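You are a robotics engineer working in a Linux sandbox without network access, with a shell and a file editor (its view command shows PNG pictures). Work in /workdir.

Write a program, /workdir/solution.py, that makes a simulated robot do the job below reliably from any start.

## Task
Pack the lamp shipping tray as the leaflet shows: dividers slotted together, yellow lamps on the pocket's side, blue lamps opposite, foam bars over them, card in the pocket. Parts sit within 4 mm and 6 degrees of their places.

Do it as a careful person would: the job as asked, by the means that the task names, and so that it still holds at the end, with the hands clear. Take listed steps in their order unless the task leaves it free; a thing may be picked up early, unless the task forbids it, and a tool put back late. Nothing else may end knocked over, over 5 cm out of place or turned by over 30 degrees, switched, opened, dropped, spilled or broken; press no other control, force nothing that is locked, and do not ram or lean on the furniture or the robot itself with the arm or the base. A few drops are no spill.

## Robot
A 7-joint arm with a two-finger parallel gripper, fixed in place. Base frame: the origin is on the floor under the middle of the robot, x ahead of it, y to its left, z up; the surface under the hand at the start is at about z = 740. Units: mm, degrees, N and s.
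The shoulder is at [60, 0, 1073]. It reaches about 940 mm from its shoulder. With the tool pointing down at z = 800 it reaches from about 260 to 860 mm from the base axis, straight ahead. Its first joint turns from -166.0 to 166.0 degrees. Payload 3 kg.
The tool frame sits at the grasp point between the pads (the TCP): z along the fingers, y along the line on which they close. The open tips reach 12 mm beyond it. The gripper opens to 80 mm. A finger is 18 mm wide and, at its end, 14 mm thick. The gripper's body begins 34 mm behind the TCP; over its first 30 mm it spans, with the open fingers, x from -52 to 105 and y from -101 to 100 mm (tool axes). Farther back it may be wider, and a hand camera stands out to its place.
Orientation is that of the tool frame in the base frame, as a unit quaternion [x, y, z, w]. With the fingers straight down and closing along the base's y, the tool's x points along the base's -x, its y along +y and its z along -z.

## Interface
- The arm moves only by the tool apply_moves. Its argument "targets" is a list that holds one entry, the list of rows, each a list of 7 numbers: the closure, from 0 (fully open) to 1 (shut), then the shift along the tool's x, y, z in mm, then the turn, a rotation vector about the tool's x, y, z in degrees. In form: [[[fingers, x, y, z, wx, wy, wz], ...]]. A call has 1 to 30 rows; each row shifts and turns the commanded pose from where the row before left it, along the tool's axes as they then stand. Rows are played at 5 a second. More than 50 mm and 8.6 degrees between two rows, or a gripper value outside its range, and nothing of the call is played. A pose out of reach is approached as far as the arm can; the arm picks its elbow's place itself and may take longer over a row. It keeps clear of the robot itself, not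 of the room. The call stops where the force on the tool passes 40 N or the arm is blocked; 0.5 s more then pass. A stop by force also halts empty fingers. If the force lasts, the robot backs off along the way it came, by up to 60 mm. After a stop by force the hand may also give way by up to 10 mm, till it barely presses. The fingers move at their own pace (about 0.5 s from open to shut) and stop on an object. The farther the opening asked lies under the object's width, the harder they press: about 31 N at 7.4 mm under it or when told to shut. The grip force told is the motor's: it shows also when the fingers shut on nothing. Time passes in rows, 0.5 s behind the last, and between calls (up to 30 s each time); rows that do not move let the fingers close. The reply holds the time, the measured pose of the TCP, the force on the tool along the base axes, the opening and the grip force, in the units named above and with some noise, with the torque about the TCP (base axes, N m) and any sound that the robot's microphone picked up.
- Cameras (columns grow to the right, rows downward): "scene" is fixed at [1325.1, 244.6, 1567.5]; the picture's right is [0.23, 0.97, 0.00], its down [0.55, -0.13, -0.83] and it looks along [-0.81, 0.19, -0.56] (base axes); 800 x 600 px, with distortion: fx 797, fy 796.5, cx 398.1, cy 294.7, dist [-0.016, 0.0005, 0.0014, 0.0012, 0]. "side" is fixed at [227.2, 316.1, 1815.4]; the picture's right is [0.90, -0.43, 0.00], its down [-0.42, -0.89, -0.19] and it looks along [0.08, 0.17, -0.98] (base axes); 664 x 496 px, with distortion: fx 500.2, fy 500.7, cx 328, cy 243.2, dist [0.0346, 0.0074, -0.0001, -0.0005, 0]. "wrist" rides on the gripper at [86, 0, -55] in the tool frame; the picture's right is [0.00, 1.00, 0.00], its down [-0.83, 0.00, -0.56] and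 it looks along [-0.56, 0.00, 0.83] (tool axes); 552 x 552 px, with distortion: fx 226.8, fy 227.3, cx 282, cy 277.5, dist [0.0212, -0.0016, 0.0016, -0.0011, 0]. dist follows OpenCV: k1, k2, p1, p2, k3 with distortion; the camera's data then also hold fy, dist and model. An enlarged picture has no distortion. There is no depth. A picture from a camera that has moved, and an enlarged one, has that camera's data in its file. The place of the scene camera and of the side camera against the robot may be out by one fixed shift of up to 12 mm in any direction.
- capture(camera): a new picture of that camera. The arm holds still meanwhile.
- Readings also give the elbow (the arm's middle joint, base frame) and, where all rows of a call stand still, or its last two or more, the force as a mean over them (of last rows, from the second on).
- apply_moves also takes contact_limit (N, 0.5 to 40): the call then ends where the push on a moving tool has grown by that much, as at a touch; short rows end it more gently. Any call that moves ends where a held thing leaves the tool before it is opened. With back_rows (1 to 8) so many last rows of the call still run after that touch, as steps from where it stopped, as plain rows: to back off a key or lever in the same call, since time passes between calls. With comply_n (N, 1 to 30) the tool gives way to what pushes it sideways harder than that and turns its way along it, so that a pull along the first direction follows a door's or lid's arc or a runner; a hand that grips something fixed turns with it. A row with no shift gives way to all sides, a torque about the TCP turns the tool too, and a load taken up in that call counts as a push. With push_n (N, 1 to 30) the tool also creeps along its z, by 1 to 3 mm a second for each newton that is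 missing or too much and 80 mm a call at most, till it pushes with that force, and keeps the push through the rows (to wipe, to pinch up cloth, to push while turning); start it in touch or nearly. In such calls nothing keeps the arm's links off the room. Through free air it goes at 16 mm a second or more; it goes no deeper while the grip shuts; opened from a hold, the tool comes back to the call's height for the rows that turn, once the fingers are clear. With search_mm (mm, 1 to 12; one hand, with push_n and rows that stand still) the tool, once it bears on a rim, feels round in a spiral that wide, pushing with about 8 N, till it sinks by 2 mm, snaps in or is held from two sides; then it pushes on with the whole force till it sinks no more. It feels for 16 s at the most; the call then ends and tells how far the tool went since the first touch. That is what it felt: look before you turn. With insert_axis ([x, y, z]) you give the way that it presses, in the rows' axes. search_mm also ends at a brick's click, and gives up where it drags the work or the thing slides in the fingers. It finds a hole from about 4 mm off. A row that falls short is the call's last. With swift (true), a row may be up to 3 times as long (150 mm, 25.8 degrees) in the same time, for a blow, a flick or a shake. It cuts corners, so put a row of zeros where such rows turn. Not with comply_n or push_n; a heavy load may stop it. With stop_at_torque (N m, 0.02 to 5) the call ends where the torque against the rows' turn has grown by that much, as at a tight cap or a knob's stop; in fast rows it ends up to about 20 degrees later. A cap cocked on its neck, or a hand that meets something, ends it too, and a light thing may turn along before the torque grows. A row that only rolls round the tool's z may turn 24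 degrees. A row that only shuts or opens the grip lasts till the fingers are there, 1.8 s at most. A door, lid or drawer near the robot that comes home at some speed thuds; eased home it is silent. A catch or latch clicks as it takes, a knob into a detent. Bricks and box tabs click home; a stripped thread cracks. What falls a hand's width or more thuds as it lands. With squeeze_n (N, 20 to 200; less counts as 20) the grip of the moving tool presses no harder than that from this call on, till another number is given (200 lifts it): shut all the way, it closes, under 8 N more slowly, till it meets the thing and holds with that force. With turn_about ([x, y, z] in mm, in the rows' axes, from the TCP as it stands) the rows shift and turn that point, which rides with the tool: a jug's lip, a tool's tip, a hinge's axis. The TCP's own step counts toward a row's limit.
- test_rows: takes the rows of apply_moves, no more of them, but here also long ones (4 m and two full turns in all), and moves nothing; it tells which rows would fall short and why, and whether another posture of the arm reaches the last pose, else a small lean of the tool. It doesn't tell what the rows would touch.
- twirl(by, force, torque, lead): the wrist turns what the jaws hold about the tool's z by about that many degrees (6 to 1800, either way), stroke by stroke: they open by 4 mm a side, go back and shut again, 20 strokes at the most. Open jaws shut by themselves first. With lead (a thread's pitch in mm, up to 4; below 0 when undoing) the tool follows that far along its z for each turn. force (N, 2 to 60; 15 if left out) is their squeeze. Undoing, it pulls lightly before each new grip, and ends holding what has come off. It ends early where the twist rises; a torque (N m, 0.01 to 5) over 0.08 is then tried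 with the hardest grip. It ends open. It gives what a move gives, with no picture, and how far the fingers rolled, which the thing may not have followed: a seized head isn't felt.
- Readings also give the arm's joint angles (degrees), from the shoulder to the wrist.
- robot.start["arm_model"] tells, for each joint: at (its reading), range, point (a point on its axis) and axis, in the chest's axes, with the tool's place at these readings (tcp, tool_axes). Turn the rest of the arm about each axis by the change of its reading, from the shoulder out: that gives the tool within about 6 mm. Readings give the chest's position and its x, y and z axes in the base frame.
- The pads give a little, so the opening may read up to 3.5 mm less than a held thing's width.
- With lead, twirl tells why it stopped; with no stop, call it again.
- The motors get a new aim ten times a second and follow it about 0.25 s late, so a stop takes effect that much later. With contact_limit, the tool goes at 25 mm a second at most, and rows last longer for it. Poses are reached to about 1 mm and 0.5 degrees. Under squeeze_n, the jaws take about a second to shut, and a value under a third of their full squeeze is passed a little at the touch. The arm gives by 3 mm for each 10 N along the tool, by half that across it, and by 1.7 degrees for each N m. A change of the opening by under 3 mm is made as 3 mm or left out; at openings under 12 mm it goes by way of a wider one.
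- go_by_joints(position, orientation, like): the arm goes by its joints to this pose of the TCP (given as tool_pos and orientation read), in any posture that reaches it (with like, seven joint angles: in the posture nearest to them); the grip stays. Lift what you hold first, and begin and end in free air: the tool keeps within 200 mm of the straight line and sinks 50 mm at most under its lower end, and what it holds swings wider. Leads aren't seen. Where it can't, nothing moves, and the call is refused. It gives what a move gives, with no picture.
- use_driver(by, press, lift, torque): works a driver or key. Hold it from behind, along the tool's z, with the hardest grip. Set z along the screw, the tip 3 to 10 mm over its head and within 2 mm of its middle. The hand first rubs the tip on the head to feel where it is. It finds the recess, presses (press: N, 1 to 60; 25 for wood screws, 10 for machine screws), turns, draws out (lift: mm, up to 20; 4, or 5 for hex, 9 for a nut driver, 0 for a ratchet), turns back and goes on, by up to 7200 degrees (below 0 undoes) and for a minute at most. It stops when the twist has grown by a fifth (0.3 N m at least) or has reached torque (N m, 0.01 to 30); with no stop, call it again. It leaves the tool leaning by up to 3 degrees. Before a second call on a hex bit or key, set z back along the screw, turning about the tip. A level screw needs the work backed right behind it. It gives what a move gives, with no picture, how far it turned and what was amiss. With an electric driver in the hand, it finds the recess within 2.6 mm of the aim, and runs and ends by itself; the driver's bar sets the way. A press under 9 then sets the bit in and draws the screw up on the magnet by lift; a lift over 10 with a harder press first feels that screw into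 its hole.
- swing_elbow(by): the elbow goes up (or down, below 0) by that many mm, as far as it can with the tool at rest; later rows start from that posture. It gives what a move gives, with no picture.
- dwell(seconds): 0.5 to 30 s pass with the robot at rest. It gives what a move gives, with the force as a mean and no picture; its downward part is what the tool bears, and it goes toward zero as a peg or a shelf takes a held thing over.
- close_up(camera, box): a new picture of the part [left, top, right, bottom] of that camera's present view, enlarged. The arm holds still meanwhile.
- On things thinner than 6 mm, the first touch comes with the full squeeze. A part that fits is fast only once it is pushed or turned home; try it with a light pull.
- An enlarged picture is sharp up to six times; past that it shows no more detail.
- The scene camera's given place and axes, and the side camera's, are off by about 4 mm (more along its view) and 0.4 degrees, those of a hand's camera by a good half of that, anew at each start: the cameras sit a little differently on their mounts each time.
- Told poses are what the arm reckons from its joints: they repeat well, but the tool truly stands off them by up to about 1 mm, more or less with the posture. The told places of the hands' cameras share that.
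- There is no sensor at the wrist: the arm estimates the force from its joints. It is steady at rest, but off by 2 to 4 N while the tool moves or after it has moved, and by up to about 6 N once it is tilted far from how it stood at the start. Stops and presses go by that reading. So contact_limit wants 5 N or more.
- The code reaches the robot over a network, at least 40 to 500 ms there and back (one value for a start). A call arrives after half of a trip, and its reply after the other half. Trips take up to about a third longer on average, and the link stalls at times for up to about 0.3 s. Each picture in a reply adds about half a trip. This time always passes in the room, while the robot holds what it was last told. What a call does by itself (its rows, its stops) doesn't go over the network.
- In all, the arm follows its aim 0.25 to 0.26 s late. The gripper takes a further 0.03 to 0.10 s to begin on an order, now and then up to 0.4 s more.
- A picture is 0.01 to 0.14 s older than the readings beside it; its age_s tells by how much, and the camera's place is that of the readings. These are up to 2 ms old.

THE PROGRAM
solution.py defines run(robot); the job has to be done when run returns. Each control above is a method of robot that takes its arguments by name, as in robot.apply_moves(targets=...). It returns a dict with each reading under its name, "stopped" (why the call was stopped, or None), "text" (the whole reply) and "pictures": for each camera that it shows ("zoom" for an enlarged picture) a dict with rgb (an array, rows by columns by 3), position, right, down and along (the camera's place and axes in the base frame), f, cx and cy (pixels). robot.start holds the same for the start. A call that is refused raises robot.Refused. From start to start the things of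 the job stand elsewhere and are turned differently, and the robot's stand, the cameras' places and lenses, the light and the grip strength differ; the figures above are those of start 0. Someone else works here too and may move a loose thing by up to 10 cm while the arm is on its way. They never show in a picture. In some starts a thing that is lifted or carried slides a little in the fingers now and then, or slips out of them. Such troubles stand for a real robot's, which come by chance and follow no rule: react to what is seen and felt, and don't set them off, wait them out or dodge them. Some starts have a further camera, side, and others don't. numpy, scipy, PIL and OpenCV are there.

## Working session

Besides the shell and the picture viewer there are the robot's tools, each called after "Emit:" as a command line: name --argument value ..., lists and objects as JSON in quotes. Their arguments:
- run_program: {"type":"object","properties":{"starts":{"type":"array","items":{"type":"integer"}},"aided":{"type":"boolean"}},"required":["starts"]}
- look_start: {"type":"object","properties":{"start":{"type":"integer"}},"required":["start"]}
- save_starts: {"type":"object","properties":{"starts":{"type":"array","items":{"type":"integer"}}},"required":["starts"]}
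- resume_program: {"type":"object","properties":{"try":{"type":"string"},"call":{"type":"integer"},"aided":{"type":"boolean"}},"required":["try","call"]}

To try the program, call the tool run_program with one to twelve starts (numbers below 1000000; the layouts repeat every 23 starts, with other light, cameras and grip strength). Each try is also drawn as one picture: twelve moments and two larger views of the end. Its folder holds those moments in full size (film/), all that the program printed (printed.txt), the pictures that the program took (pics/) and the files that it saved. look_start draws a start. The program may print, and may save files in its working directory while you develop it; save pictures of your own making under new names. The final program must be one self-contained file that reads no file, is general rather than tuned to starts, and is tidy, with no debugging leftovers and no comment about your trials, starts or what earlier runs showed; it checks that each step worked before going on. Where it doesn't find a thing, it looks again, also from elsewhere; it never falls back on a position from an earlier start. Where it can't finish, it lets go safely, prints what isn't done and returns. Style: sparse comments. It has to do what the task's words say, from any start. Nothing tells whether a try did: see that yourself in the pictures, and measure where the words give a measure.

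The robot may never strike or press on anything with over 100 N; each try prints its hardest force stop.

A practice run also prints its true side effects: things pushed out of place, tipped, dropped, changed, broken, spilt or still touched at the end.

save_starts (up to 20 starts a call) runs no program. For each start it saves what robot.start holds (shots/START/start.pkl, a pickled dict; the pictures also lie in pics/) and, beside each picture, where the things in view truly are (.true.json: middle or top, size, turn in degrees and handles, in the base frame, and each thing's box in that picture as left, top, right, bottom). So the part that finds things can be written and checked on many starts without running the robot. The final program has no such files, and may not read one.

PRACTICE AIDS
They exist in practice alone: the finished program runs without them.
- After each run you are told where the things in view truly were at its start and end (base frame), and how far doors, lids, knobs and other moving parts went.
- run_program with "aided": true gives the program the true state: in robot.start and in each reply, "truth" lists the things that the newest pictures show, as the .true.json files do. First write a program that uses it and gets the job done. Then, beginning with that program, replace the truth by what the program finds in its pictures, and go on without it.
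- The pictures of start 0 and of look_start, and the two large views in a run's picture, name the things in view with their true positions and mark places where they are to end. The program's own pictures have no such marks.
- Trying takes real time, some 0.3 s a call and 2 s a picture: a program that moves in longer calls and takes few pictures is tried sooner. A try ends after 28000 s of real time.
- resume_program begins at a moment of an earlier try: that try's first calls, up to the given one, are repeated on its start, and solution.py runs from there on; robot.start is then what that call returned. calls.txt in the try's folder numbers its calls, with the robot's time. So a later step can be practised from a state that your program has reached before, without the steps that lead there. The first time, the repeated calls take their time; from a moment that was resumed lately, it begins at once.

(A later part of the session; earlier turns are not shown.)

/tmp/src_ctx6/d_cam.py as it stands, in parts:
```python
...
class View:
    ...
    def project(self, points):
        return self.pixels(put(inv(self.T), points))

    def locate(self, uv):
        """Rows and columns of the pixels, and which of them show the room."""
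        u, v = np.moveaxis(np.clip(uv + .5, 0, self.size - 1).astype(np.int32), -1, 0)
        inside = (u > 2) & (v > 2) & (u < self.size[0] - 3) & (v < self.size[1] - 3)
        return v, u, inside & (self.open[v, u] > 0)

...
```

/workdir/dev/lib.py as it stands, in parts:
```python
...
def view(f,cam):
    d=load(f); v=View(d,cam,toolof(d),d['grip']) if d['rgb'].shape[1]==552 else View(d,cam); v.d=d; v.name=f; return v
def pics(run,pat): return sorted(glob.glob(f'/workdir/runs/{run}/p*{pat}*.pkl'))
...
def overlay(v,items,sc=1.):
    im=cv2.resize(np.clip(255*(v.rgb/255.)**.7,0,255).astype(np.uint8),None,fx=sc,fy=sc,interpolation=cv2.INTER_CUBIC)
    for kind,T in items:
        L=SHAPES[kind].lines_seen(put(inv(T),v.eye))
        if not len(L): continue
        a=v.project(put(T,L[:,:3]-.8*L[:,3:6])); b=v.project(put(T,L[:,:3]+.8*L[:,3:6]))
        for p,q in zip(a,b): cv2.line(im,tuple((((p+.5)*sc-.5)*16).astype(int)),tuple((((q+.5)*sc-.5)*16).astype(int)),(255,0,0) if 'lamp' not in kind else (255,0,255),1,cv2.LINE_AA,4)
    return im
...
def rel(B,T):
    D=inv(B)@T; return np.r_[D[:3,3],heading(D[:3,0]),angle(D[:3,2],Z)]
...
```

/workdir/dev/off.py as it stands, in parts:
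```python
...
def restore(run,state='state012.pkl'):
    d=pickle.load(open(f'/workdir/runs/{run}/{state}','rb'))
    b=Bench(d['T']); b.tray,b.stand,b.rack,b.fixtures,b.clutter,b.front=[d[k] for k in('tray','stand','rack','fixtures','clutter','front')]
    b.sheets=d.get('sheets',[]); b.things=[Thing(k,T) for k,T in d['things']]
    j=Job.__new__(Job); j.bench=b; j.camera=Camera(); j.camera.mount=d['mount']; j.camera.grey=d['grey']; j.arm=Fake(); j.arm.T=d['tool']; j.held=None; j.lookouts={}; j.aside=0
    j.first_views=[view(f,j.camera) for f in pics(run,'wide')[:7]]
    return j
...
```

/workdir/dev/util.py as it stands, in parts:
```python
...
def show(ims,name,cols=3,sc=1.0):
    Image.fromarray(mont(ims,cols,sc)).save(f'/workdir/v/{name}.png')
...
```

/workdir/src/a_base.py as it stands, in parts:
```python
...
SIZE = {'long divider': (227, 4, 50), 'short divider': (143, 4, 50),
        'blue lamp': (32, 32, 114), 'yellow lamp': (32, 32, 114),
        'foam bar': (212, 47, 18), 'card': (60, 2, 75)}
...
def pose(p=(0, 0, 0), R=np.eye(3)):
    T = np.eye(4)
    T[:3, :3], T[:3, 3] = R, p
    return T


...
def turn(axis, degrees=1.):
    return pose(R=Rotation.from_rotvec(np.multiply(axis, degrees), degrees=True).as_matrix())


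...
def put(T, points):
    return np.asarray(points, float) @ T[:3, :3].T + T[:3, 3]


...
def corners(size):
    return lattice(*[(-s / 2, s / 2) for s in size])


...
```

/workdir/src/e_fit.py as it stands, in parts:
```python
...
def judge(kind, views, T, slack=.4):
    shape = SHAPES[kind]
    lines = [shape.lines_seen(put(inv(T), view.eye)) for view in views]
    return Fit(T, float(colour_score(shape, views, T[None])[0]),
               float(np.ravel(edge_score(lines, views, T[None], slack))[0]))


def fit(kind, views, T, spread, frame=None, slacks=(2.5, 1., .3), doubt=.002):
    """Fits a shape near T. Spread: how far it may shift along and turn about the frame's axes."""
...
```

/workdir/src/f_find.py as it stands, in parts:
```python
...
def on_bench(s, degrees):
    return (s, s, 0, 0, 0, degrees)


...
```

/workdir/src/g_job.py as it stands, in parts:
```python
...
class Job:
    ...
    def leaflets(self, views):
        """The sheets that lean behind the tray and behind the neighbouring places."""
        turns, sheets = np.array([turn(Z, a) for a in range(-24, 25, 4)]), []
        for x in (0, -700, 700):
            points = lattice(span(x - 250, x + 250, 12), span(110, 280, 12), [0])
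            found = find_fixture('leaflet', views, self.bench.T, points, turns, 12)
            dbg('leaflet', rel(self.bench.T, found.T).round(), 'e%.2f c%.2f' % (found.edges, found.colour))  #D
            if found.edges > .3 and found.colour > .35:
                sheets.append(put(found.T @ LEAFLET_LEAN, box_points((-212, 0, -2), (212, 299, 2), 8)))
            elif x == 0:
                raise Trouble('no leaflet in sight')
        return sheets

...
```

```bash
cd /workdir && cat src/e_fit.py; cat dev/off.py dev/spy.py; ls runs/047_start139 | head; ls runs/047_start139/pics | wc -l
```

```text
# ---------------------------------------------------------------- what things look like

def line(a, b, normals=(Z, Z), step=8., weight=1.):
    """Samples of an edge: point, direction, the normals of its two faces, and weight."""
    a, b = np.array(a, float), np.array(b, float)
    n = max(1, round(np.linalg.norm(b - a) / step))
    return [np.r_[a + (b - a) * (k + .5) / n, unit(b - a), *normals, weight] for k in range(n)]


def loop(points, normal=Z, **options):
    return [row for a, b in zip(points, np.roll(points, -1, axis=0))
            for row in line(a, b, (normal, normal), **options)]


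def rectangle(x, y, z, half_x, half_y):
    return np.array([(x + i * half_x, y + j * half_y, z) for i, j in ((-1, -1), (1, -1), (1, 1), (-1, 1))])


def prism(outline, axis, depth, step=8., across=1.):
    """The edges of a flat shape, given anticlockwise about the axis, and of its thickness."""
    outline = np.array(outline, float)
    ends = np.roll(outline, -1, axis=0)
    outward = unit(np.cross(ends - outline, axis))
    rows, half = [], axis * depth / 2
    for k, (a, b) in enumerate(zip(outline, ends)):
        for side in (-1, 1):
            rows += line(a + side * half, b + side * half, (outward[k], side * axis), step)
        rows += line(a - half, a + half, (outward[k - 1], outward[k]), step, across)
    return rows


def patch(points, normal, colour, weight):
    """Surface points that should show a colour, or with a weight below 0 should not."""
    points = np.reshape(points, (-1, 3))
    normals = np.broadcast_to(normal, points.shape)
    return [np.r_[p, n, COLOURS.index(colour), weight / len(points)] for p, n in zip(points, normals)]


def rim_points(x, y, z, half_x, half_y, step=20.):
    return np.array(loop(rectangle(x, y, z, half_x, half_y), step=step))[:, :3]


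class Shape:
    def __init__(self, colour, lines, patches, sketch=()):
        self.colour, self.lines, self.patches = colour, np.array(lines), np.array(patches)
        self.sketch = np.array(sketch)

    def lines_seen(self, eye):
        rays = unit(eye - self.lines[:, :3])
        facing = np.maximum(*(np.sum(rays * self.lines[:, k:k + 3], axis=1) for k in (6, 9)))
        return self.lines[facing > .03]


class LampShape(Shape):
    PROFILE = np.array([(-55, 12), (-32, 12), (-29.5, 13.6), (-15, 15.9), (46, 16),
                        (50.5, 15.2), (53.5, 13.7), (56, 10.8), (57, 7)])
    BAND = (-29.5, 18)

    def __init__(self, colour, other):
        def surface(*heights):
            return np.vstack([ring(np.interp(z, *self.PROFILE.T), z, 8) for z in heights])

        band, cap, screw = surface(-24, -15, -6, 3, 12), surface(24, 34, 45), surface(-50, -41)
        rings = [row for z in self.BAND for a, b in itertools.pairwise(
                     np.resize(ring(np.interp(z, *self.PROFILE.T), z, 20), (21, 3)))
                 for row in line(a, b, [unit((a + b) * [1, 1, 0])] * 2)]
        parts = ((band, colour, 1), (band, other, -.8), (cap, colour, -.6), (screw, colour, -.25))
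        patches = [row for points, name, weight in parts
                   for row in patch(points, unit(points * [1, 1, 0]), name, weight)]
        super().__init__(colour, rings, patches + patch(surface(54), unit(surface(54) - 42 * Z), 'white', .2))
        self.heights = span(-54, 56.8, .05)
        self.radii = np.interp(self.heights, *self.PROFILE.T)
        self.slopes = gaussian_filter1d(np.gradient(self.radii, self.heights), 20, mode='nearest')

    def lines_seen(self, eye):
        """The rings of the coloured band, and the outline as it is seen from the eye."""
        z, r, rows = self.heights, self.radii, [super().lines_seen(eye)]
        cos = (r + self.slopes * (eye[2] - z)) / max(np.hypot(*eye[:2]), 4)
        for side in (-1, 1):
            a = np.arctan2(eye[1], eye[0]) + side * np.arccos(np.clip(cos, -1, 1))
            points = np.stack([r * np.cos(a), r * np.sin(a), z], axis=1)
            way = np.cumsum(np.linalg.norm(np.gradient(points, axis=0), axis=1))
            marks = np.unique(np.searchsorted(way, span(0, way[-1], 5)))
            rows += [line(points[i], points[j], weight=1.3 if z[j] > 46 else .85)
                     for i, j in itertools.pairwise(marks) if np.mean(abs(cos[i:j]) < 1) > .5]
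        rows = np.vstack(rows)
        sight = rows[:, None, :3] + span(10, 100, 10)[:, None] * unit(eye - rows[:, None, :3])
        hidden = np.hypot(sight[..., 0], sight[..., 1]) < np.interp(sight[..., 2], z, r, 0, 0) - .5
        return rows[~hidden.any(axis=1)]


def plate_shape(kind, colour):
    length, thick, height = SIZE[kind]
    x, z = length / 2, height / 2
    slots = {'long divider': GROOVES, 'short divider': (0,), 'card': ()}[kind]
    notch = [(5.2, 0), (2.75, -5), (2.75, -26), (-2.75, -26), (-2.75, -5), (-5.2, 0)]
    notches = [(s + dx, z + dz) for s in slots[::-1] for dx, dz in notch]
    cut = 0 if kind == 'card' else 3
    outline = [(x, z - cut), (x - cut, z), *notches, (cut - x, z), (-x, z - cut),
               (-x, cut - z), (cut - x, -z), (x - cut, -z), (x, cut - z)]
    outline = np.array(list(dict.fromkeys(outline))) * (-1 if kind == 'short divider' else 1)
    columns = [c for c in span(8 - x, x - 8, 18) if all(abs(c - s) > 6 for s in slots)]
    areas = [(lattice(columns, [0], span(3 if kind == 'card' else 8 - z, z - 8, 17)), 1),
             (rim_points(0, 0, 0, x + 6, z + 6)[:, [0, 2, 1]], -.2 if colour == 'grey' else -.7)]
    if kind == 'card':
        areas.append((lattice(columns, [0], (-12, -26)), -.5))  # its white label
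    patches = [row for side in (-1, 1) for points, weight in areas
               for row in patch(points + side * thick / 2 * Y, side * Y, colour, weight)]
    patches += patch(lattice(columns, [0], [z]), Z, colour, .15)
    return Shape(colour, prism(np.insert(outline, 1, 0, axis=1), -Y, thick, across=3), patches,
                 loop(rectangle(0, 0, 0, x, z)[:, [0, 2, 1]], step=12))


def bar_shape():
    lines = prism(rectangle(0, 0, 0, 106, 23.5), Z, 18)
    patches = []
    for side in (-1, 1):
        for x in CELLS:
            lines += loop(rectangle(x, 0, 9 * side, 20, 20), side * Z, step=10, weight=.6)
        solid = np.vstack([rim_points(0, 0, 9 * side, 103, 21), lattice(GROOVES, (-10, 0, 10), [9 * side])])
        patches += (patch(solid, side * Z, 'pink', 1) + patch(lattice(CELLS, [0], [0]), side * Z, 'pink', -.3)
                    + patch(rim_points(0, 0, 0, 116, 34), side * Z, 'pink', -.6)
                    + patch(lattice(np.outer((1, -1), span(118, 158, 10)).ravel(), (-21.5, 21.5), [9 * side]),
                            side * Z, 'pink', -.6)
                    + patch(lattice(span(-100, 100, 25), [23.5 * side], [0]), side * Y, 'pink', .3))
    return Shape('pink', lines, patches, loop(rectangle(0, 0, 0, 106, 23.5), step=16))


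def tray_shape():
    (ox, oy), (ix, iy) = TRAY_OUTER, TRAY_INNER
    lines = []
    for side in (-1, 1):
        lines += line((-ox, side * oy, RIM), (ox, side * oy, RIM), (Z, side * Y), 6)
        lines += line((side * ox, -oy, RIM), (side * ox, oy, RIM), (Z, side * X), 6)
        for x in CELLS:
            lines += line((x - 19, side * iy, RIM), (x + 19, side * iy, RIM), (Z, -side * Y), 6)
        for y in (-35, 35):
            lines += line((side * ix, y - 26, RIM), (side * ix, y + 26, RIM), (Z, -side * X), 6)
    walls = [row for side in (-1, 1)
             for row in patch(lattice(span(-105, 105, 35), [side * oy], (30, 55)), side * Y, 'wood', .3)
             + patch(lattice([side * ox], span(-60, 60, 30), (30, 55)), side * X, 'wood', .2)]
    return Shape('wood', lines,
                 walls + patch(rim_points(0, 0, RIM, ox - 5, oy - 5, 30), Z, 'wood', 1)
                 + patch(lattice((-54, 0, 54), (-12, 0, 12), [45]), Z, 'dark', .7)
                 + patch(lattice((-54, 0, 54), (-12, 0, 12), [45]), Z, 'wood', -.5)
                 + patch(rim_points(0, 0, 0, ox + 25, oy + 30, 40), Z, 'wood', -.4),
                 loop(rectangle(0, 0, RIM, ox - 5, oy - 5), step=25))


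def pocket_shape():
    return Shape('grey', line((-91, -83, 62.5), (-19, -83, 62.5), step=3)
                 + line((-91, -85, 62), (-19, -85, 62), step=3),
                 patch(lattice(span(-85, -25, 10), [-82.5], (35, 45, 55)), -Y, 'grey', 1))


def slab_shape(half_x, half_y, z, colour, holes=()):
    lines = loop(rectangle(0, 0, z, half_x, half_y))
    for x, y in holes:
        lines += loop(rectangle(x, y, z - 3, 14, 14), step=12)
    return Shape(colour, lines, patch(rim_points(0, 0, z, half_x - 8, half_y - 8), Z, colour, 1)
                 + patch(rim_points(0, 0, 0, half_x + 14, half_y + 14), Z, colour, -.8),
                 loop(rectangle(0, 0, z, half_x, half_y), step=20))


LEAFLET_LEAN = turn(X, 60)
RACK_HOLES = lattice((-33, 33), (-93, -31, 31, 93))
STAND_SLOTS = (-66, -33, 0, 33, 66)


def leaflet_shape():
    def leaning(points):
        return put(LEAFLET_LEAN, points)

    normal = LEAFLET_LEAN[:3, 2]
    outline = loop(leaning(rectangle(0, 148.5, 0, 210, 148.5)), normal, step=20)
    return Shape('white', outline,
                 patch(leaning(rim_points(0, 148.5, 0, 202, 140, 30)), normal, 'white', 1)
                 + patch(leaning(rim_points(0, 148.5, 0, 224, 162, 30)), normal, 'white', -1), outline)


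SHAPES = {'long divider': plate_shape('long divider', 'wood'), 'card': plate_shape('card', 'green'),
          'short divider': plate_shape('short divider', 'grey'), 'foam bar': bar_shape(),
          'blue lamp': LampShape('blue', 'yellow'), 'yellow lamp': LampShape('yellow', 'blue'),
          'tray': tray_shape(), 'pocket': pocket_shape(), 'leaflet': leaflet_shape(),
          'stand': slab_shape(*STAND_HALF, 6, 'wood'), 'rack': slab_shape(*RACK_HALF, 34, 'dark', RACK_HOLES)}


# ---------------------------------------------------------------- fitting shapes to pictures

RANDOM = np.random.default_rng(0)


def in_camera(view, poses, vectors, points=True):
    C = (inv(view.T) @ poses).astype(np.float32)
    turned = vectors.astype(np.float32) @ C[:, :3, :3].transpose(0, 2, 1)
    return turned + C[:, None, :3, 3] if points else turned


def colour_score(shape, views, poses):
    """About 1 where the shape's colours are seen as they should be."""
    P = shape.patches
    colour, weight = P[:, 6].astype(int), P[:, 7].astype(np.float32)
    total, most = 0, .25
    for view in views:
        q, normals = in_camera(view, poses, P[:, :3]), in_camera(view, poses, P[:, 3:6], False)
        v, u, seen = view.locate(view.pixels(q))
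        counts = seen * ramp(-np.einsum('ijk,ijk->ij', normals, unit(q)), .02, .3)
        total = total + (counts * view.colours[v, u, colour]) @ weight
        most = most + counts @ np.maximum(weight, 0)
    return total / most


def edge_score(lines, views, poses, slack):
    """The share of the lines, one set for each view, that have an edge within slack mm."""
    total, most = 0, 3.
    for L, view in zip(lines, views):
        if not len(L):
            continue
        q = in_camera(view, poses, L[:, :3])
        uv = view.pixels(q)
        along = view.pixels(q + in_camera(view, poses, L[:, 3:6], False)) - uv
        scale = view.f[0] / np.maximum(q[..., 2], 30)
        length = np.maximum(np.linalg.norm(along, axis=-1), 1e-6)
        dx, dy = along[..., 0] / length, along[..., 1] / length
        found = cv2.remap(view.edges(slack * np.median(scale)), uv, None, cv2.INTER_LINEAR)
        support = np.maximum(found[..., 0] * (dy * dy - dx * dx) - 2 * found[..., 1] * dx * dy, 0)
        counts = view.locate(uv)[2] * np.minimum(1, 1.5 * length / scale) * L[:, 12]
        total, most = total + (1.3 * np.tanh(support) * counts).sum(axis=1), most + counts.sum(axis=1)
    return total / most


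def moves(steps):
    """Poses from rows of shift and rotation vector."""
    T = np.tile(np.eye(4), (len(steps), 1, 1))
    T[:, :3, :3], T[:, :3, 3] = Rotation.from_rotvec(steps[:, 3:], degrees=True).as_matrix(), steps[:, :3]
    return T


def climb(score, start, spread, rounds):
    """Maximises a score of rows of numbers by drawing ever closer round the best ones."""
    free = np.flatnonzero(spread)
    best, mean, cover = start, start[free], np.diag(np.square(spread[free]))
    for _ in range(rounds):
        rows = np.tile(best, (40 + 25 * len(free), 1))
        rows[1:, free] = RANDOM.multivariate_normal(mean, cover, len(rows) - 1)
        elite = rows[np.argsort(-score(rows))[:6 + 2 * len(free)]]
        best, mean = elite[0], elite[:len(elite) // 2, free].mean(axis=0)
        cover = .8 * np.atleast_2d(np.cov(elite[:, free].T)) + .12 * cover
    return best


class Fit:
    def __init__(self, T, colour, edges):
        self.T, self.colour, self.edges = T, colour, edges
        self.score = edges + .5 * colour


def judge(kind, views, T, slack=.4):
    shape = SHAPES[kind]
    lines = [shape.lines_seen(put(inv(T), view.eye)) for view in views]
    return Fit(T, float(colour_score(shape, views, T[None])[0]),
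               float(np.ravel(edge_score(lines, views, T[None], slack))[0]))


def fit(kind, views, T, spread, frame=None, slacks=(2.5, 1., .3), doubt=.002):
    """Fits a shape near T. Spread: how far it may shift along and turn about the frame's axes."""
    shape, spread = SHAPES[kind], np.array(spread, float)
    frame = shift(*T[:3, 3]) if frame is None else frame
    row, rest = np.zeros(6), inv(frame) @ T
    for k, slack in enumerate(slacks):
        now = frame @ moves(row[None])[0] @ rest
        lines = [shape.lines_seen(put(inv(now), view.eye)) for view in views]

        def score(rows):
            poses = frame @ moves(rows) @ rest
            value = edge_score(lines, views, poses, slack) - doubt * np.sum((rows / (spread + 1e-9)) ** 2, axis=1)
            return value + .6 * colour_score(shape, views, poses) if k < len(slacks) - 1 else value

        row = climb(score, row, spread * (1 if k == 0 else min(1, 1.2 * slacks[k - 1] / spread[:3].max())),
                    3 + np.count_nonzero(spread))
    return judge(kind, views, frame @ moves(row[None])[0] @ rest)


def rim_hits(view, T, reach):
    """The tray's rim points that the view shows, their pixels, and the way across the edge per mm."""
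    L = SHAPES['tray'].lines
    offsets = np.linspace(-reach, reach, 41)
    uv = view.project(put(T, L[:, None, :3] + offsets[:, None] * L[:, None, 9:12]))
    warmth = blur((view.rgb / view.camera.grey @ [1, 0, -1]).astype(np.float32), 1.)
    fall = -np.gradient(cv2.remap(warmth, uv.astype(np.float32), None, cv2.INTER_CUBIC), axis=1)
    weights = np.maximum(fall - .6 * fall.max(axis=1, keepdims=True), 1e-9)
    hits = np.einsum('ij,ijk->ik', weights, uv) / weights.sum(axis=1)[:, None]
    across = unit(view.project(put(T, L[:, :3] + L[:, 3:6])) - uv[:, 20]) @ [[0, 1], [-1, 0]]
    across /= view.f[0] / np.linalg.norm(put(T, L[:, :3]) - view.eye, axis=1)[:, None]
    good = view.locate(uv)[2].all(axis=1) & (np.maximum(fall, 0).sum(axis=1) > .08)
    return L[good, :3], hits[good], across[good]


def calibrate(views, T):
    """Fits the tray's frame together with the hand camera's mount; also gives the misfit in mm."""
    camera = views[0].camera
    row = np.r_[np.zeros(3), camera.mount]

    def tray(row):
        return T @ shift(*row[:2]) @ turn(Z, row[2])

    def misfit(row):
        camera.mount = row[3:]
        return np.concatenate([np.sum((view.project(put(tray(row), points)) - hits) * across, axis=1)
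                               for view, (points, hits, across) in zip(views, found)])

    for reach in (8, 5, 3.5, 3):
        found = [rim_hits(view, tray(row), reach) for view in views]
        row = least_squares(lambda row: np.r_[misfit(row), row[3:] * np.repeat([.5, 4], 3)],
                            row, loss='cauchy', f_scale=.15 * reach).x
    return tray(row), float(np.median(abs(misfit(row))))
# offline job on a recorded run
from lib import *
import resource
class Fake: pass
def restore(run,state='state012.pkl'):
    d=pickle.load(open(f'/workdir/runs/{run}/{state}','rb'))
    b=Bench(d['T']); b.tray,b.stand,b.rack,b.fixtures,b.clutter,b.front=[d[k] for k in('tray','stand','rack','fixtures','clutter','front')]
    b.sheets=d.get('sheets',[]); b.things=[Thing(k,T) for k,T in d['things']]
    j=Job.__new__(Job); j.bench=b; j.camera=Camera(); j.camera.mount=d['mount']; j.camera.grey=d['grey']; j.arm=Fake(); j.arm.T=d['tool']; j.held=None; j.lookouts={}; j.aside=0
    j.first_views=[view(f,j.camera) for f in pics(run,'wide')[:7]]
    return j
def report(j):
    for t in j.bench.things: dbg('  stock',t.kind,rel(j.bench.T,t.T).round())
def mem(): return resource.getrusage(0).ru_maxrss//1000
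import lib; lib.report=report
def case(run,n):
    """job and the seven wide views that end before picture n, with the state of that moment"""
    j=restore(run,'state%03d.pkl'%n)
    vs=[view(pics(run,'%03d_wide'%k)[0],j.camera) for k in range(n-7,n)]
    tr=true_things(sum([v.d['truth'] for v in vs],[]))
    return j,vs,tr


# DEV instrumentation
import pickle
import resource
import time
np.set_printoptions(suppress=True, linewidth=200, precision=1)
SPY = None


class Spy:
    def __init__(self, robot):
        self.robot, self.start, self.n, self.tag, self.last = robot, robot.start, 0, '', robot.start
        self.truth = robot.start.get('truth')
        self.Refused, self.calls, self.t0 = robot.Refused, 0, time.time()
        self.wides, self.seen = [], []
        self.B = true_frame(self.truth) if self.truth else None

    def __getattr__(self, name):
        def call(**kw):
            r = getattr(self.robot, name)(**kw)
            self.calls += 1
            self.truth = r.get('truth', self.truth)
            if name == 'capture' and self.tag == 'wide':
                self.wides = (self.wides + [r.get('truth') or []])[-7:]
                self.seen = sum(self.wides, [])
            if 'tool_pos' in r:
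                self.last = r
            if r.get('stopped') and 'as was asked' not in r['stopped']:
                print('   stop@%d:' % self.calls, r['stopped'][:70], np.round(r.get('wrist_force', 0), 1))
            if 'heard' in r['text']:
                print('   sound@%d:' % self.calls, [l for l in r['text'].split('\n') if 'heard' in l][:2])
            if name in ('capture', 'close_up'):
                d = dict(list(r['pictures'].values())[0])
                d.update(png=cv2.imencode('.png', d['rgb'][..., ::-1])[1].tobytes(), truth=r.get('truth'), call=self.calls,
                         tool_pos=self.last['tool_pos'], orientation=self.last['orientation'], grip=self.last['grip_width'])
                del d['rgb']
                pickle.dump(d, open('p%03d_%s.pkl' % (self.n, self.tag.replace(' ', '_')), 'wb'))
                self.n += 1
            return r
        return call


def spy(robot):
    global SPY
    SPY = Spy(robot)
    return SPY


def tag(name):
    SPY.tag = name


def calls():
    return '[call %d p%d t%.0f real %.0f cpu %.0f %dMB]' % (SPY.calls, SPY.n, SPY.last['time_s'], time.time() - SPY.t0, time.process_time(), resource.getrusage(0).ru_maxrss / 1e3)


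def dbg(*a):
    print(*a)


def true_T():
    return SPY.B if SPY.B is not None else np.eye(4)


def err(kind, T, truth=None):
    if not SPY.truth:
        return ''
    c = [t for t in true_things(truth or SPY.truth) if t.kind == kind]
    if not c:
        return 'unseen'
    t = min(c, key=lambda t: distance(t.T, T))
    return 'err%s tilt %.0f/%.0f' % (true_T()[:3, :3].T @ (T[:3, 3] - t.T[:3, 3]), angle(T[:3, 2], Z), t.raw['tilt'])


def report(job):
    b = job.bench
    for t in b.things:
        if t in b.loose(t.kind):
            print('  stock', t.kind, rel(b.T, t.T).round(), err(t.kind, t.T, SPY.seen))
    print('  missing', {k: job.missing(k) for k in PLACES if job.missing(k)}, 'front', b.front, calls())
    save(job, 'state%03d.pkl' % SPY.n)


def save(job, name):
    b = job.bench
    pickle.dump(dict(T=b.T, tray=b.tray, stand=b.stand, rack=b.rack, fixtures=b.fixtures, sheets=b.sheets, clutter=b.clutter, front=b.front,
                     things=[(t.kind, t.T) for t in b.things], mount=job.camera.mount, grey=job.camera.grey, tool=job.arm.T), open(name, 'wb'))


def finish(job):
    if job.bench:
        save(job, 'state_end.pkl')
    print('END', calls())
    print(' ' * 2500)
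calls.txt
film
film.png
p000_wide.pkl
p001_wide.pkl
p002_wide.pkl
p003_wide.pkl
p004_wide.pkl
p005_wide.pkl
p006_wide.pkl
258
```

```bash
cd /workdir && sed -n 147,158p src/g_job.py; cat dev/lib.py dev/util.py; ls runs/047_start139/*.pkl | sed 's/.*\///' | tr '\n' ' '; grep -n "class View" -A75 src/d_cam.py
```

```text
    def unexplained(self, kind, views):
        bench = self.bench
        known = [(SHAPES[t.kind].colour, t.points()) for t in bench.things if t.kind == kind]
        known += [('wood', put(bench.tray, corners((240, 156, RIM)) + RIM / 2 * Z)),
                  ('wood', put(bench.stand, corners((170, 141, 6)) + 3 * Z))]
        return [view.without(known) for view in views]

    def enlist(self, kind, fits, least):
        for f, near in sorted(fits, key=lambda pair: -pair[0].score):
            if f.edges > least and self.missing(kind) and not claimed(kind, f.T, self.bench):
                self.bench.things.append(Thing(kind, f.T, near[:3]))

import sys,glob,pickle,time,os
sys.path.insert(0,'/workdir/dev')
for f in sorted(glob.glob('/workdir/src/*.py'))+['/workdir/dev/truthlib.py']:
    exec(compile(open(f).read(),f,'exec'))
from util import load,show
from tr import truth,frame
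np.set_printoptions(suppress=True,linewidth=200,precision=2)
def toolof(d): return pose(d['tool_pos'],Rotation.from_quat(d['orientation']).as_matrix())
def view(f,cam):
    d=load(f); v=View(d,cam,toolof(d),d['grip']) if d['rgb'].shape[1]==552 else View(d,cam); v.d=d; v.name=f; return v
def pics(run,pat): return sorted(glob.glob(f'/workdir/runs/{run}/p*{pat}*.pkl'))
def trueT(s):
    O,ex,ey=frame(s); return pose([O[0],O[1],740],np.array([ex,ey,Z]).T)
def rough_cam(run):
    cam=Camera(); s=int(run.split('start')[1]); B=trueT(s)
    if os.path.exists(f'/workdir/runs/{run}/cal.npy'): cam.mount[:]=np.load(f'/workdir/runs/{run}/cal.npy')[4:10]
    cam.learn_grey([view(f,cam) for f in pics(run,'wide')[:6]],put(B,lattice(span(-400,400,10),span(-260,140,10),[0]))); return cam
def calT(run): c=np.load(f'/workdir/runs/{run}/cal.npy'); return shift(c[0],c[1],c[2]-70)@turn(Z,c[3])
PAL=np.array([(150,90,30),(255,230,0),(255,90,170),(0,80,255),(0,200,0),(155,155,155),(90,110,110),(0,0,0)],float)
def paint(v): return (np.clip(v.colours@PAL,0,255)*np.where(v.open,1,.3)[...,None]).astype(np.uint8)
def edgeim(v,s=1):
    e=v.edges(s); m=np.clip(np.linalg.norm(e,axis=2),0,1); h=(np.arctan2(e[...,1],e[...,0])%(2*np.pi))/(2*np.pi)*179
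    return cv2.cvtColor(np.stack([h,np.full_like(h,200),m*255],-1).astype(np.uint8),cv2.COLOR_HSV2RGB)
def overlay(v,items,sc=1.):
    im=cv2.resize(np.clip(255*(v.rgb/255.)**.7,0,255).astype(np.uint8),None,fx=sc,fy=sc,interpolation=cv2.INTER_CUBIC)
    for kind,T in items:
        L=SHAPES[kind].lines_seen(put(inv(T),v.eye))
        if not len(L): continue
        a=v.project(put(T,L[:,:3]-.8*L[:,3:6])); b=v.project(put(T,L[:,:3]+.8*L[:,3:6]))
        for p,q in zip(a,b): cv2.line(im,tuple((((p+.5)*sc-.5)*16).astype(int)),tuple((((q+.5)*sc-.5)*16).astype(int)),(255,0,0) if 'lamp' not in kind else (255,0,255),1,cv2.LINE_AA,4)
    return im
def tthings(v): return true_things(v.d['truth'])
def rel(B,T):
    D=inv(B)@T; return np.r_[D[:3,3],heading(D[:3,0]),angle(D[:3,2],Z)]
def dbg(*a):
    if os.environ.get('DBG'): print(*a)
def tag(*a): pass
def err(*a): return ''
def calls(): return ''
import pickle,numpy as np,cv2,sys
from PIL import Image
sys.path.insert(0,'/workdir/dev')
from mont import mont
def load(f):
    d=pickle.load(open(f,'rb'))
    if 'png' in d: d['rgb']=cv2.imdecode(np.frombuffer(d['png'],np.uint8),1)[...,::-1].copy()
    return d
def show(ims,name,cols=3,sc=1.0):
    Image.fromarray(mont(ims,cols,sc)).save(f'/workdir/v/{name}.png')
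from scipy.spatial.transform import Rotation as Rot
class Cam0:
    def __init__(s,d,fix=np.zeros(6)):
        s.rgb=d['rgb']; R=np.array([d['right'],d['down'],d['along']],float)
        u,_,vt=np.linalg.svd(R); R=u@vt
        s.p=np.array(d['position'],float)+R.T@fix[:3]
        s.R=Rot.from_rotvec(fix[3:],degrees=True).as_matrix().T@R
        s.f=d['f']; s.fy=d.get('fy',d['f']); s.cx=d['cx']; s.cy=d['cy']; s.dist=np.array(d.get('dist',[0]*5),float)
    def project(s,P):
        q=(np.asarray(P,float)-s.p)@s.R.T
        x,y=q[...,0]/q[...,2],q[...,1]/q[...,2]
        k1,k2,p1,p2,k3=s.dist; r=x*x+y*y; g=1+r*(k1+r*(k2+r*k3))
        return np.stack([s.cx+s.f*(x*g+2*p1*x*y+p2*(r+2*x*x)), s.cy+s.fy*(y*g+p1*(r+2*y*y)+2*p2*x*y)],-1)
    def plane(s,O,ex,ey,xr,yr,res):
        xs=np.arange(xr[0],xr[1],res); ys=np.arange(yr[1],yr[0],-res)
        P=np.array(O,float)+xs[None,:,None]*np.array(ex,float)+ys[:,None,None]*np.array(ey,float)
        uv=s.project(P).astype(np.float32)
        return cv2.remap(s.rgb,uv[...,0],uv[...,1],cv2.INTER_CUBIC)
def grid(im,xr,yr,res,step=10):
    im=im.copy()
    for x in np.arange(np.ceil(xr[0]/step)*step,xr[1],step):
        u=int(round((x-xr[0])/res)); cv2.line(im,(u,0),(u,8),(0,255,255),1); cv2.putText(im,f'{x:.0f}',(u-10,20),0,.35,(0,255,255),1)
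        for y in np.arange(np.ceil(yr[0]/step)*step,yr[1],step):
            v=int(round((yr[1]-y)/res)); cv2.circle(im,(u,v),1,(0,255,255),-1)
    for y in np.arange(np.ceil(yr[0]/step)*step,yr[1],step):
        v=int(round((yr[1]-y)/res)); cv2.putText(im,f'{y:.0f}',(2,v+4),0,.35,(0,255,255),1)
    return im
p000_wide.pkl p001_wide.pkl p002_wide.pkl p003_wide.pkl p004_wide.pkl p005_wide.pkl p006_wide.pkl p007_cal.pkl p008_cal.pkl p009_cal.pkl p010_cal.pkl p011_cal.pkl p012_pre_long_divider.pkl p013_low_long_divider.pkl p014_wide.pkl p015_wide.pkl p016_wide.pkl p017_wide.pkl p018_wide.pkl p019_wide.pkl p020_wide.pkl p021_pre_short_divider.pkl p022_low_short_divider.pkl p023_post_short_divider.pkl p024_pre_long_divider.pkl p025_low_long_divider.pkl p026_post_long_divider.pkl p027_pre_long_divider.pkl p028_low_long_divider.pkl p029_post_long_divider.pkl p030_pre_short_divider.pkl p031_low_short_divider.pkl p032_wide.pkl p033_wide.pkl p034_wide.pkl p035_wide.pkl p036_wide.pkl p037_wide.pkl p038_wide.pkl p039_further.pkl p040_further.pkl p041_further.pkl p042_further.pkl p043_further.pkl p044_further.pkl p045_further.pkl p046_further.pkl p047_further.pkl p048_further.pkl p049_pre_short_divider.pkl p050_low_short_divider.pkl p051_post_short_divider.pkl p052_pre_short_divider.pkl p053_low_short_divider.pkl p054_post_short_divider.pkl p055_wide.pkl p056_wide.pkl p057_wide.pkl p058_wide.pkl p059_wide.pkl p060_wide.pkl p061_wide.pkl p062_pre_short_divider.pkl p063_low_short_divider.pkl p064_pre_short_divider.pkl p065_low_short_divider.pkl p066_pre_short_divider.pkl p067_low_short_divider.pkl p068_wide.pkl p069_wide.pkl p070_wide.pkl p071_wide.pkl p072_wide.pkl p073_wide.pkl p074_wide.pkl p075_further.pkl p076_further.pkl p077_further.pkl p078_further.pkl p079_further.pkl p080_further.pkl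 p081_further.pkl p082_further.pkl p083_further.pkl p084_further.pkl p085_wide.pkl p086_wide.pkl p087_wide.pkl p088_wide.pkl p089_wide.pkl p090_wide.pkl p091_wide.pkl p092_pre_short_divider.pkl p093_low_short_divider.pkl p094_pre_short_divider.pkl p095_pre_short_divider.pkl p096_low_short_divider.pkl p097_pre_short_divider.pkl p098_low_short_divider.pkl p099_pre_short_divider.pkl p100_pre_foam_bar.pkl p101_low_foam_bar.pkl p102_post_foam_bar.pkl p103_pre_yellow_lamp.pkl p104_low_yellow_lamp.pkl p105_hand_yellow_lamp.pkl p106_post_yellow_lamp.pkl p107_wide.pkl p108_wide.pkl p109_wide.pkl p110_wide.pkl p111_wide.pkl p112_wide.pkl p113_wide.pkl p114_further.pkl p115_further.pkl p116_further.pkl p117_further.pkl p118_further.pkl p119_further.pkl p120_further.pkl p121_further.pkl p122_further.pkl p123_further.pkl p124_pre_short_divider.pkl p125_pre_short_divider.pkl state012.pkl state021.pkl state039.pkl state049.pkl state062.pkl state075.pkl state085.pkl state092.pkl state114.pkl state124.pkl state_end.pkl 37:class View:
38-    def __init__(self, picture, camera, tool=None, width=80.):
39-        self.rgb, self.camera = picture['rgb'], camera
40-        u, _, vt = np.linalg.svd(np.transpose([picture[k] for k in ('right', 'down', 'along')]))
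41-        self.told = pose(picture['position'], u @ vt)
42-        self.f = np.array([picture['f'], picture.get('fy', picture['f'])])
43-        self.centre = np.array([picture['cx'], picture['cy']])
44-        self.dist = [float(k) for k in picture.get('dist', ())]
45-        self.size = np.array(self.rgb.shape[1::-1])
46-        self.open = np.ones(self.rgb.shape[:2], np.uint8)
47-        if tool is not None:
48-            for box in hand_boxes(width)[5:] + [[-1.], [1.]]:
49-                self.open[self.outline(put(tool, lattice(*box.T)))] = 0
50-            body = lattice([23], span(-100, 100, 20), (-60, -33))
51-            self.open[self.outline(put(tool, body))] = 0
52-
53-    @property
54-    def T(self):
55-        return self.told @ shift(*self.camera.mount[:3]) @ turn(self.camera.mount[3:])
56-
57-    @property
58-    def eye(self):
59-        return self.T[:3, 3]
60-
61-    def pixels(self, q):
62-        """Pixels of points given in the camera's frame."""
63-        depth = np.maximum(q[..., 2], 1e-3)
64-        x, y = np.clip(q[..., 0] / depth, -2.5, 2.5), np.clip(q[..., 1] / depth, -2.5, 2.5)
65-        if self.dist:
66-            k1, k2, p1, p2, _ = self.dist
67-            r = x * x + y * y
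68-            g = 1 + r * (k1 + r * k2)
69-            x, y = (x * g + 2 * p1 * x * y + p2 * (r + 2 * x * x),
70-                    y * g + 2 * p2 * x * y + p1 * (r + 2 * y * y))
71-        return np.stack([x, y], axis=-1) * self.f.astype(q.dtype) + self.centre.astype(q.dtype)
72-
73-    def project(self, points):
74-        return self.pixels(put(inv(self.T), points))
75-
76-    def locate(self, uv):
77-        """Rows and columns of the pixels, and which of them show the room."""
78-        u, v = np.moveaxis(np.clip(uv + .5, 0, self.size - 1).astype(np.int32), -1, 0)
79-        inside = (u > 2) & (v > 2) & (u < self.size[0] - 3) & (v < self.size[1] - 3)
80-        return v, u, inside & (self.open[v, u] > 0)
81-
82-    def outline(self, points):
83-        mask = np.zeros_like(self.open)
84-        cv2.fillConvexPoly(mask, cv2.convexHull(np.round(self.project(points)).astype(np.int32)), 1)
85-        return mask > 0
86-
87-    def logs(self, floor):
88-        return np.log((self.rgb / self.camera.grey + floor).astype(np.float32) / (1 + floor))
89-
90-    @functools.cached_property
91-    def colours(self):
92-        red, light, blue = np.moveaxis(blur(self.logs(.07), .9), -1, 0)
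93-        hue, strength = np.degrees(np.arctan2(blue - light, red - light)), np.hypot(red - light, blue - light)
94-        maps = [ramp(abs(wrap(hue - h)), 1.3 * spread, .7 * spread) * ramp(strength, .7 * least, 1.2 * least)
95-                * ramp(strength, 1.2 * most, .9 * most) for h, spread, least, most in HUES.values()]
96-        plain = ramp(strength, .24, .14)
97-        maps += [plain * ramp(light, 0, .3), plain * ramp(light, -1.9, -1.3),
98-                 ramp(strength, .45, .3) * ramp(light, -.35, -.65)]
99-        return np.stack(maps, axis=-1, dtype=np.float16)
100-
101-    def edges(self, sigma):
102-        """Twice the direction of the edges near each pixel, as a vector of length 1 on a clear one."""
103-        return self.blurred_edges(1.3 ** round(np.log(max(sigma, .9)) / np.log(1.3)))
104-
105-    @functools.lru_cache(maxsize=24)
106-    def blurred_edges(self, sigma):
107-        return blur(self.thin_edges, sigma) * np.float32(2.5 * sigma)
108-
109-    @functools.cached_property
110-    def thin_edges(self):
111-        smooth = blur(self.logs(.14), float(np.clip(self.f[0] / 400, .7, 1.6)))
112-        mean = smooth.mean(axis=2, keepdims=True)
```

```bash
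cd /workdir/dev && cat > d1.py <<'E'
from off import *
run='047_start139'
j=restore(run,'state039.pkl'); B=j.bench.T
T=pose([624,-83,765],turn(Z,133)[:3,:3]); print(rel(B,T))
ims=[]
for n in list(range(32,49)):
    v=view(pics(run,'%03d_'%n)[0],j.camera)
    uv=v.project(T[:3,3]); _,_,ins=v.locate(v.project(put(T,corners(SIZE['short divider']))))
    if ins.any():
        f=judge('short divider',[v],T); f2=fit('short divider',[v],T,on_bench(3,2))
        print(n,ins.mean(),rel(B,v.T)[:3].round(),'e%.2f c%.2f'%(f.edges,f.colour),'e%.2f c%.2f'%(f2.edges,f2.colour))
        im=overlay(v,[],1.); cv2.circle(im,tuple(uv.astype(int)),50,(255,0,0),1); ims.append(im)
show(ims,'d1',3,.8)
E
python3 d1.py
```

```text
[ 480.46 -237.05   25.    178.02    0.  ]
36 0.5 [ 106. -176.  376.] e0.49 c0.27 e0.53 c0.28
37 1.0 [ 327. -174.  376.] e0.60 c0.60 e0.64 c0.60
40 1.0 [ 460. -174.  317.] e0.56 c0.64 e0.65 c0.64
41 0.25 [250. -93. 317.] e0.57 c0.32 e0.61 c0.37
```

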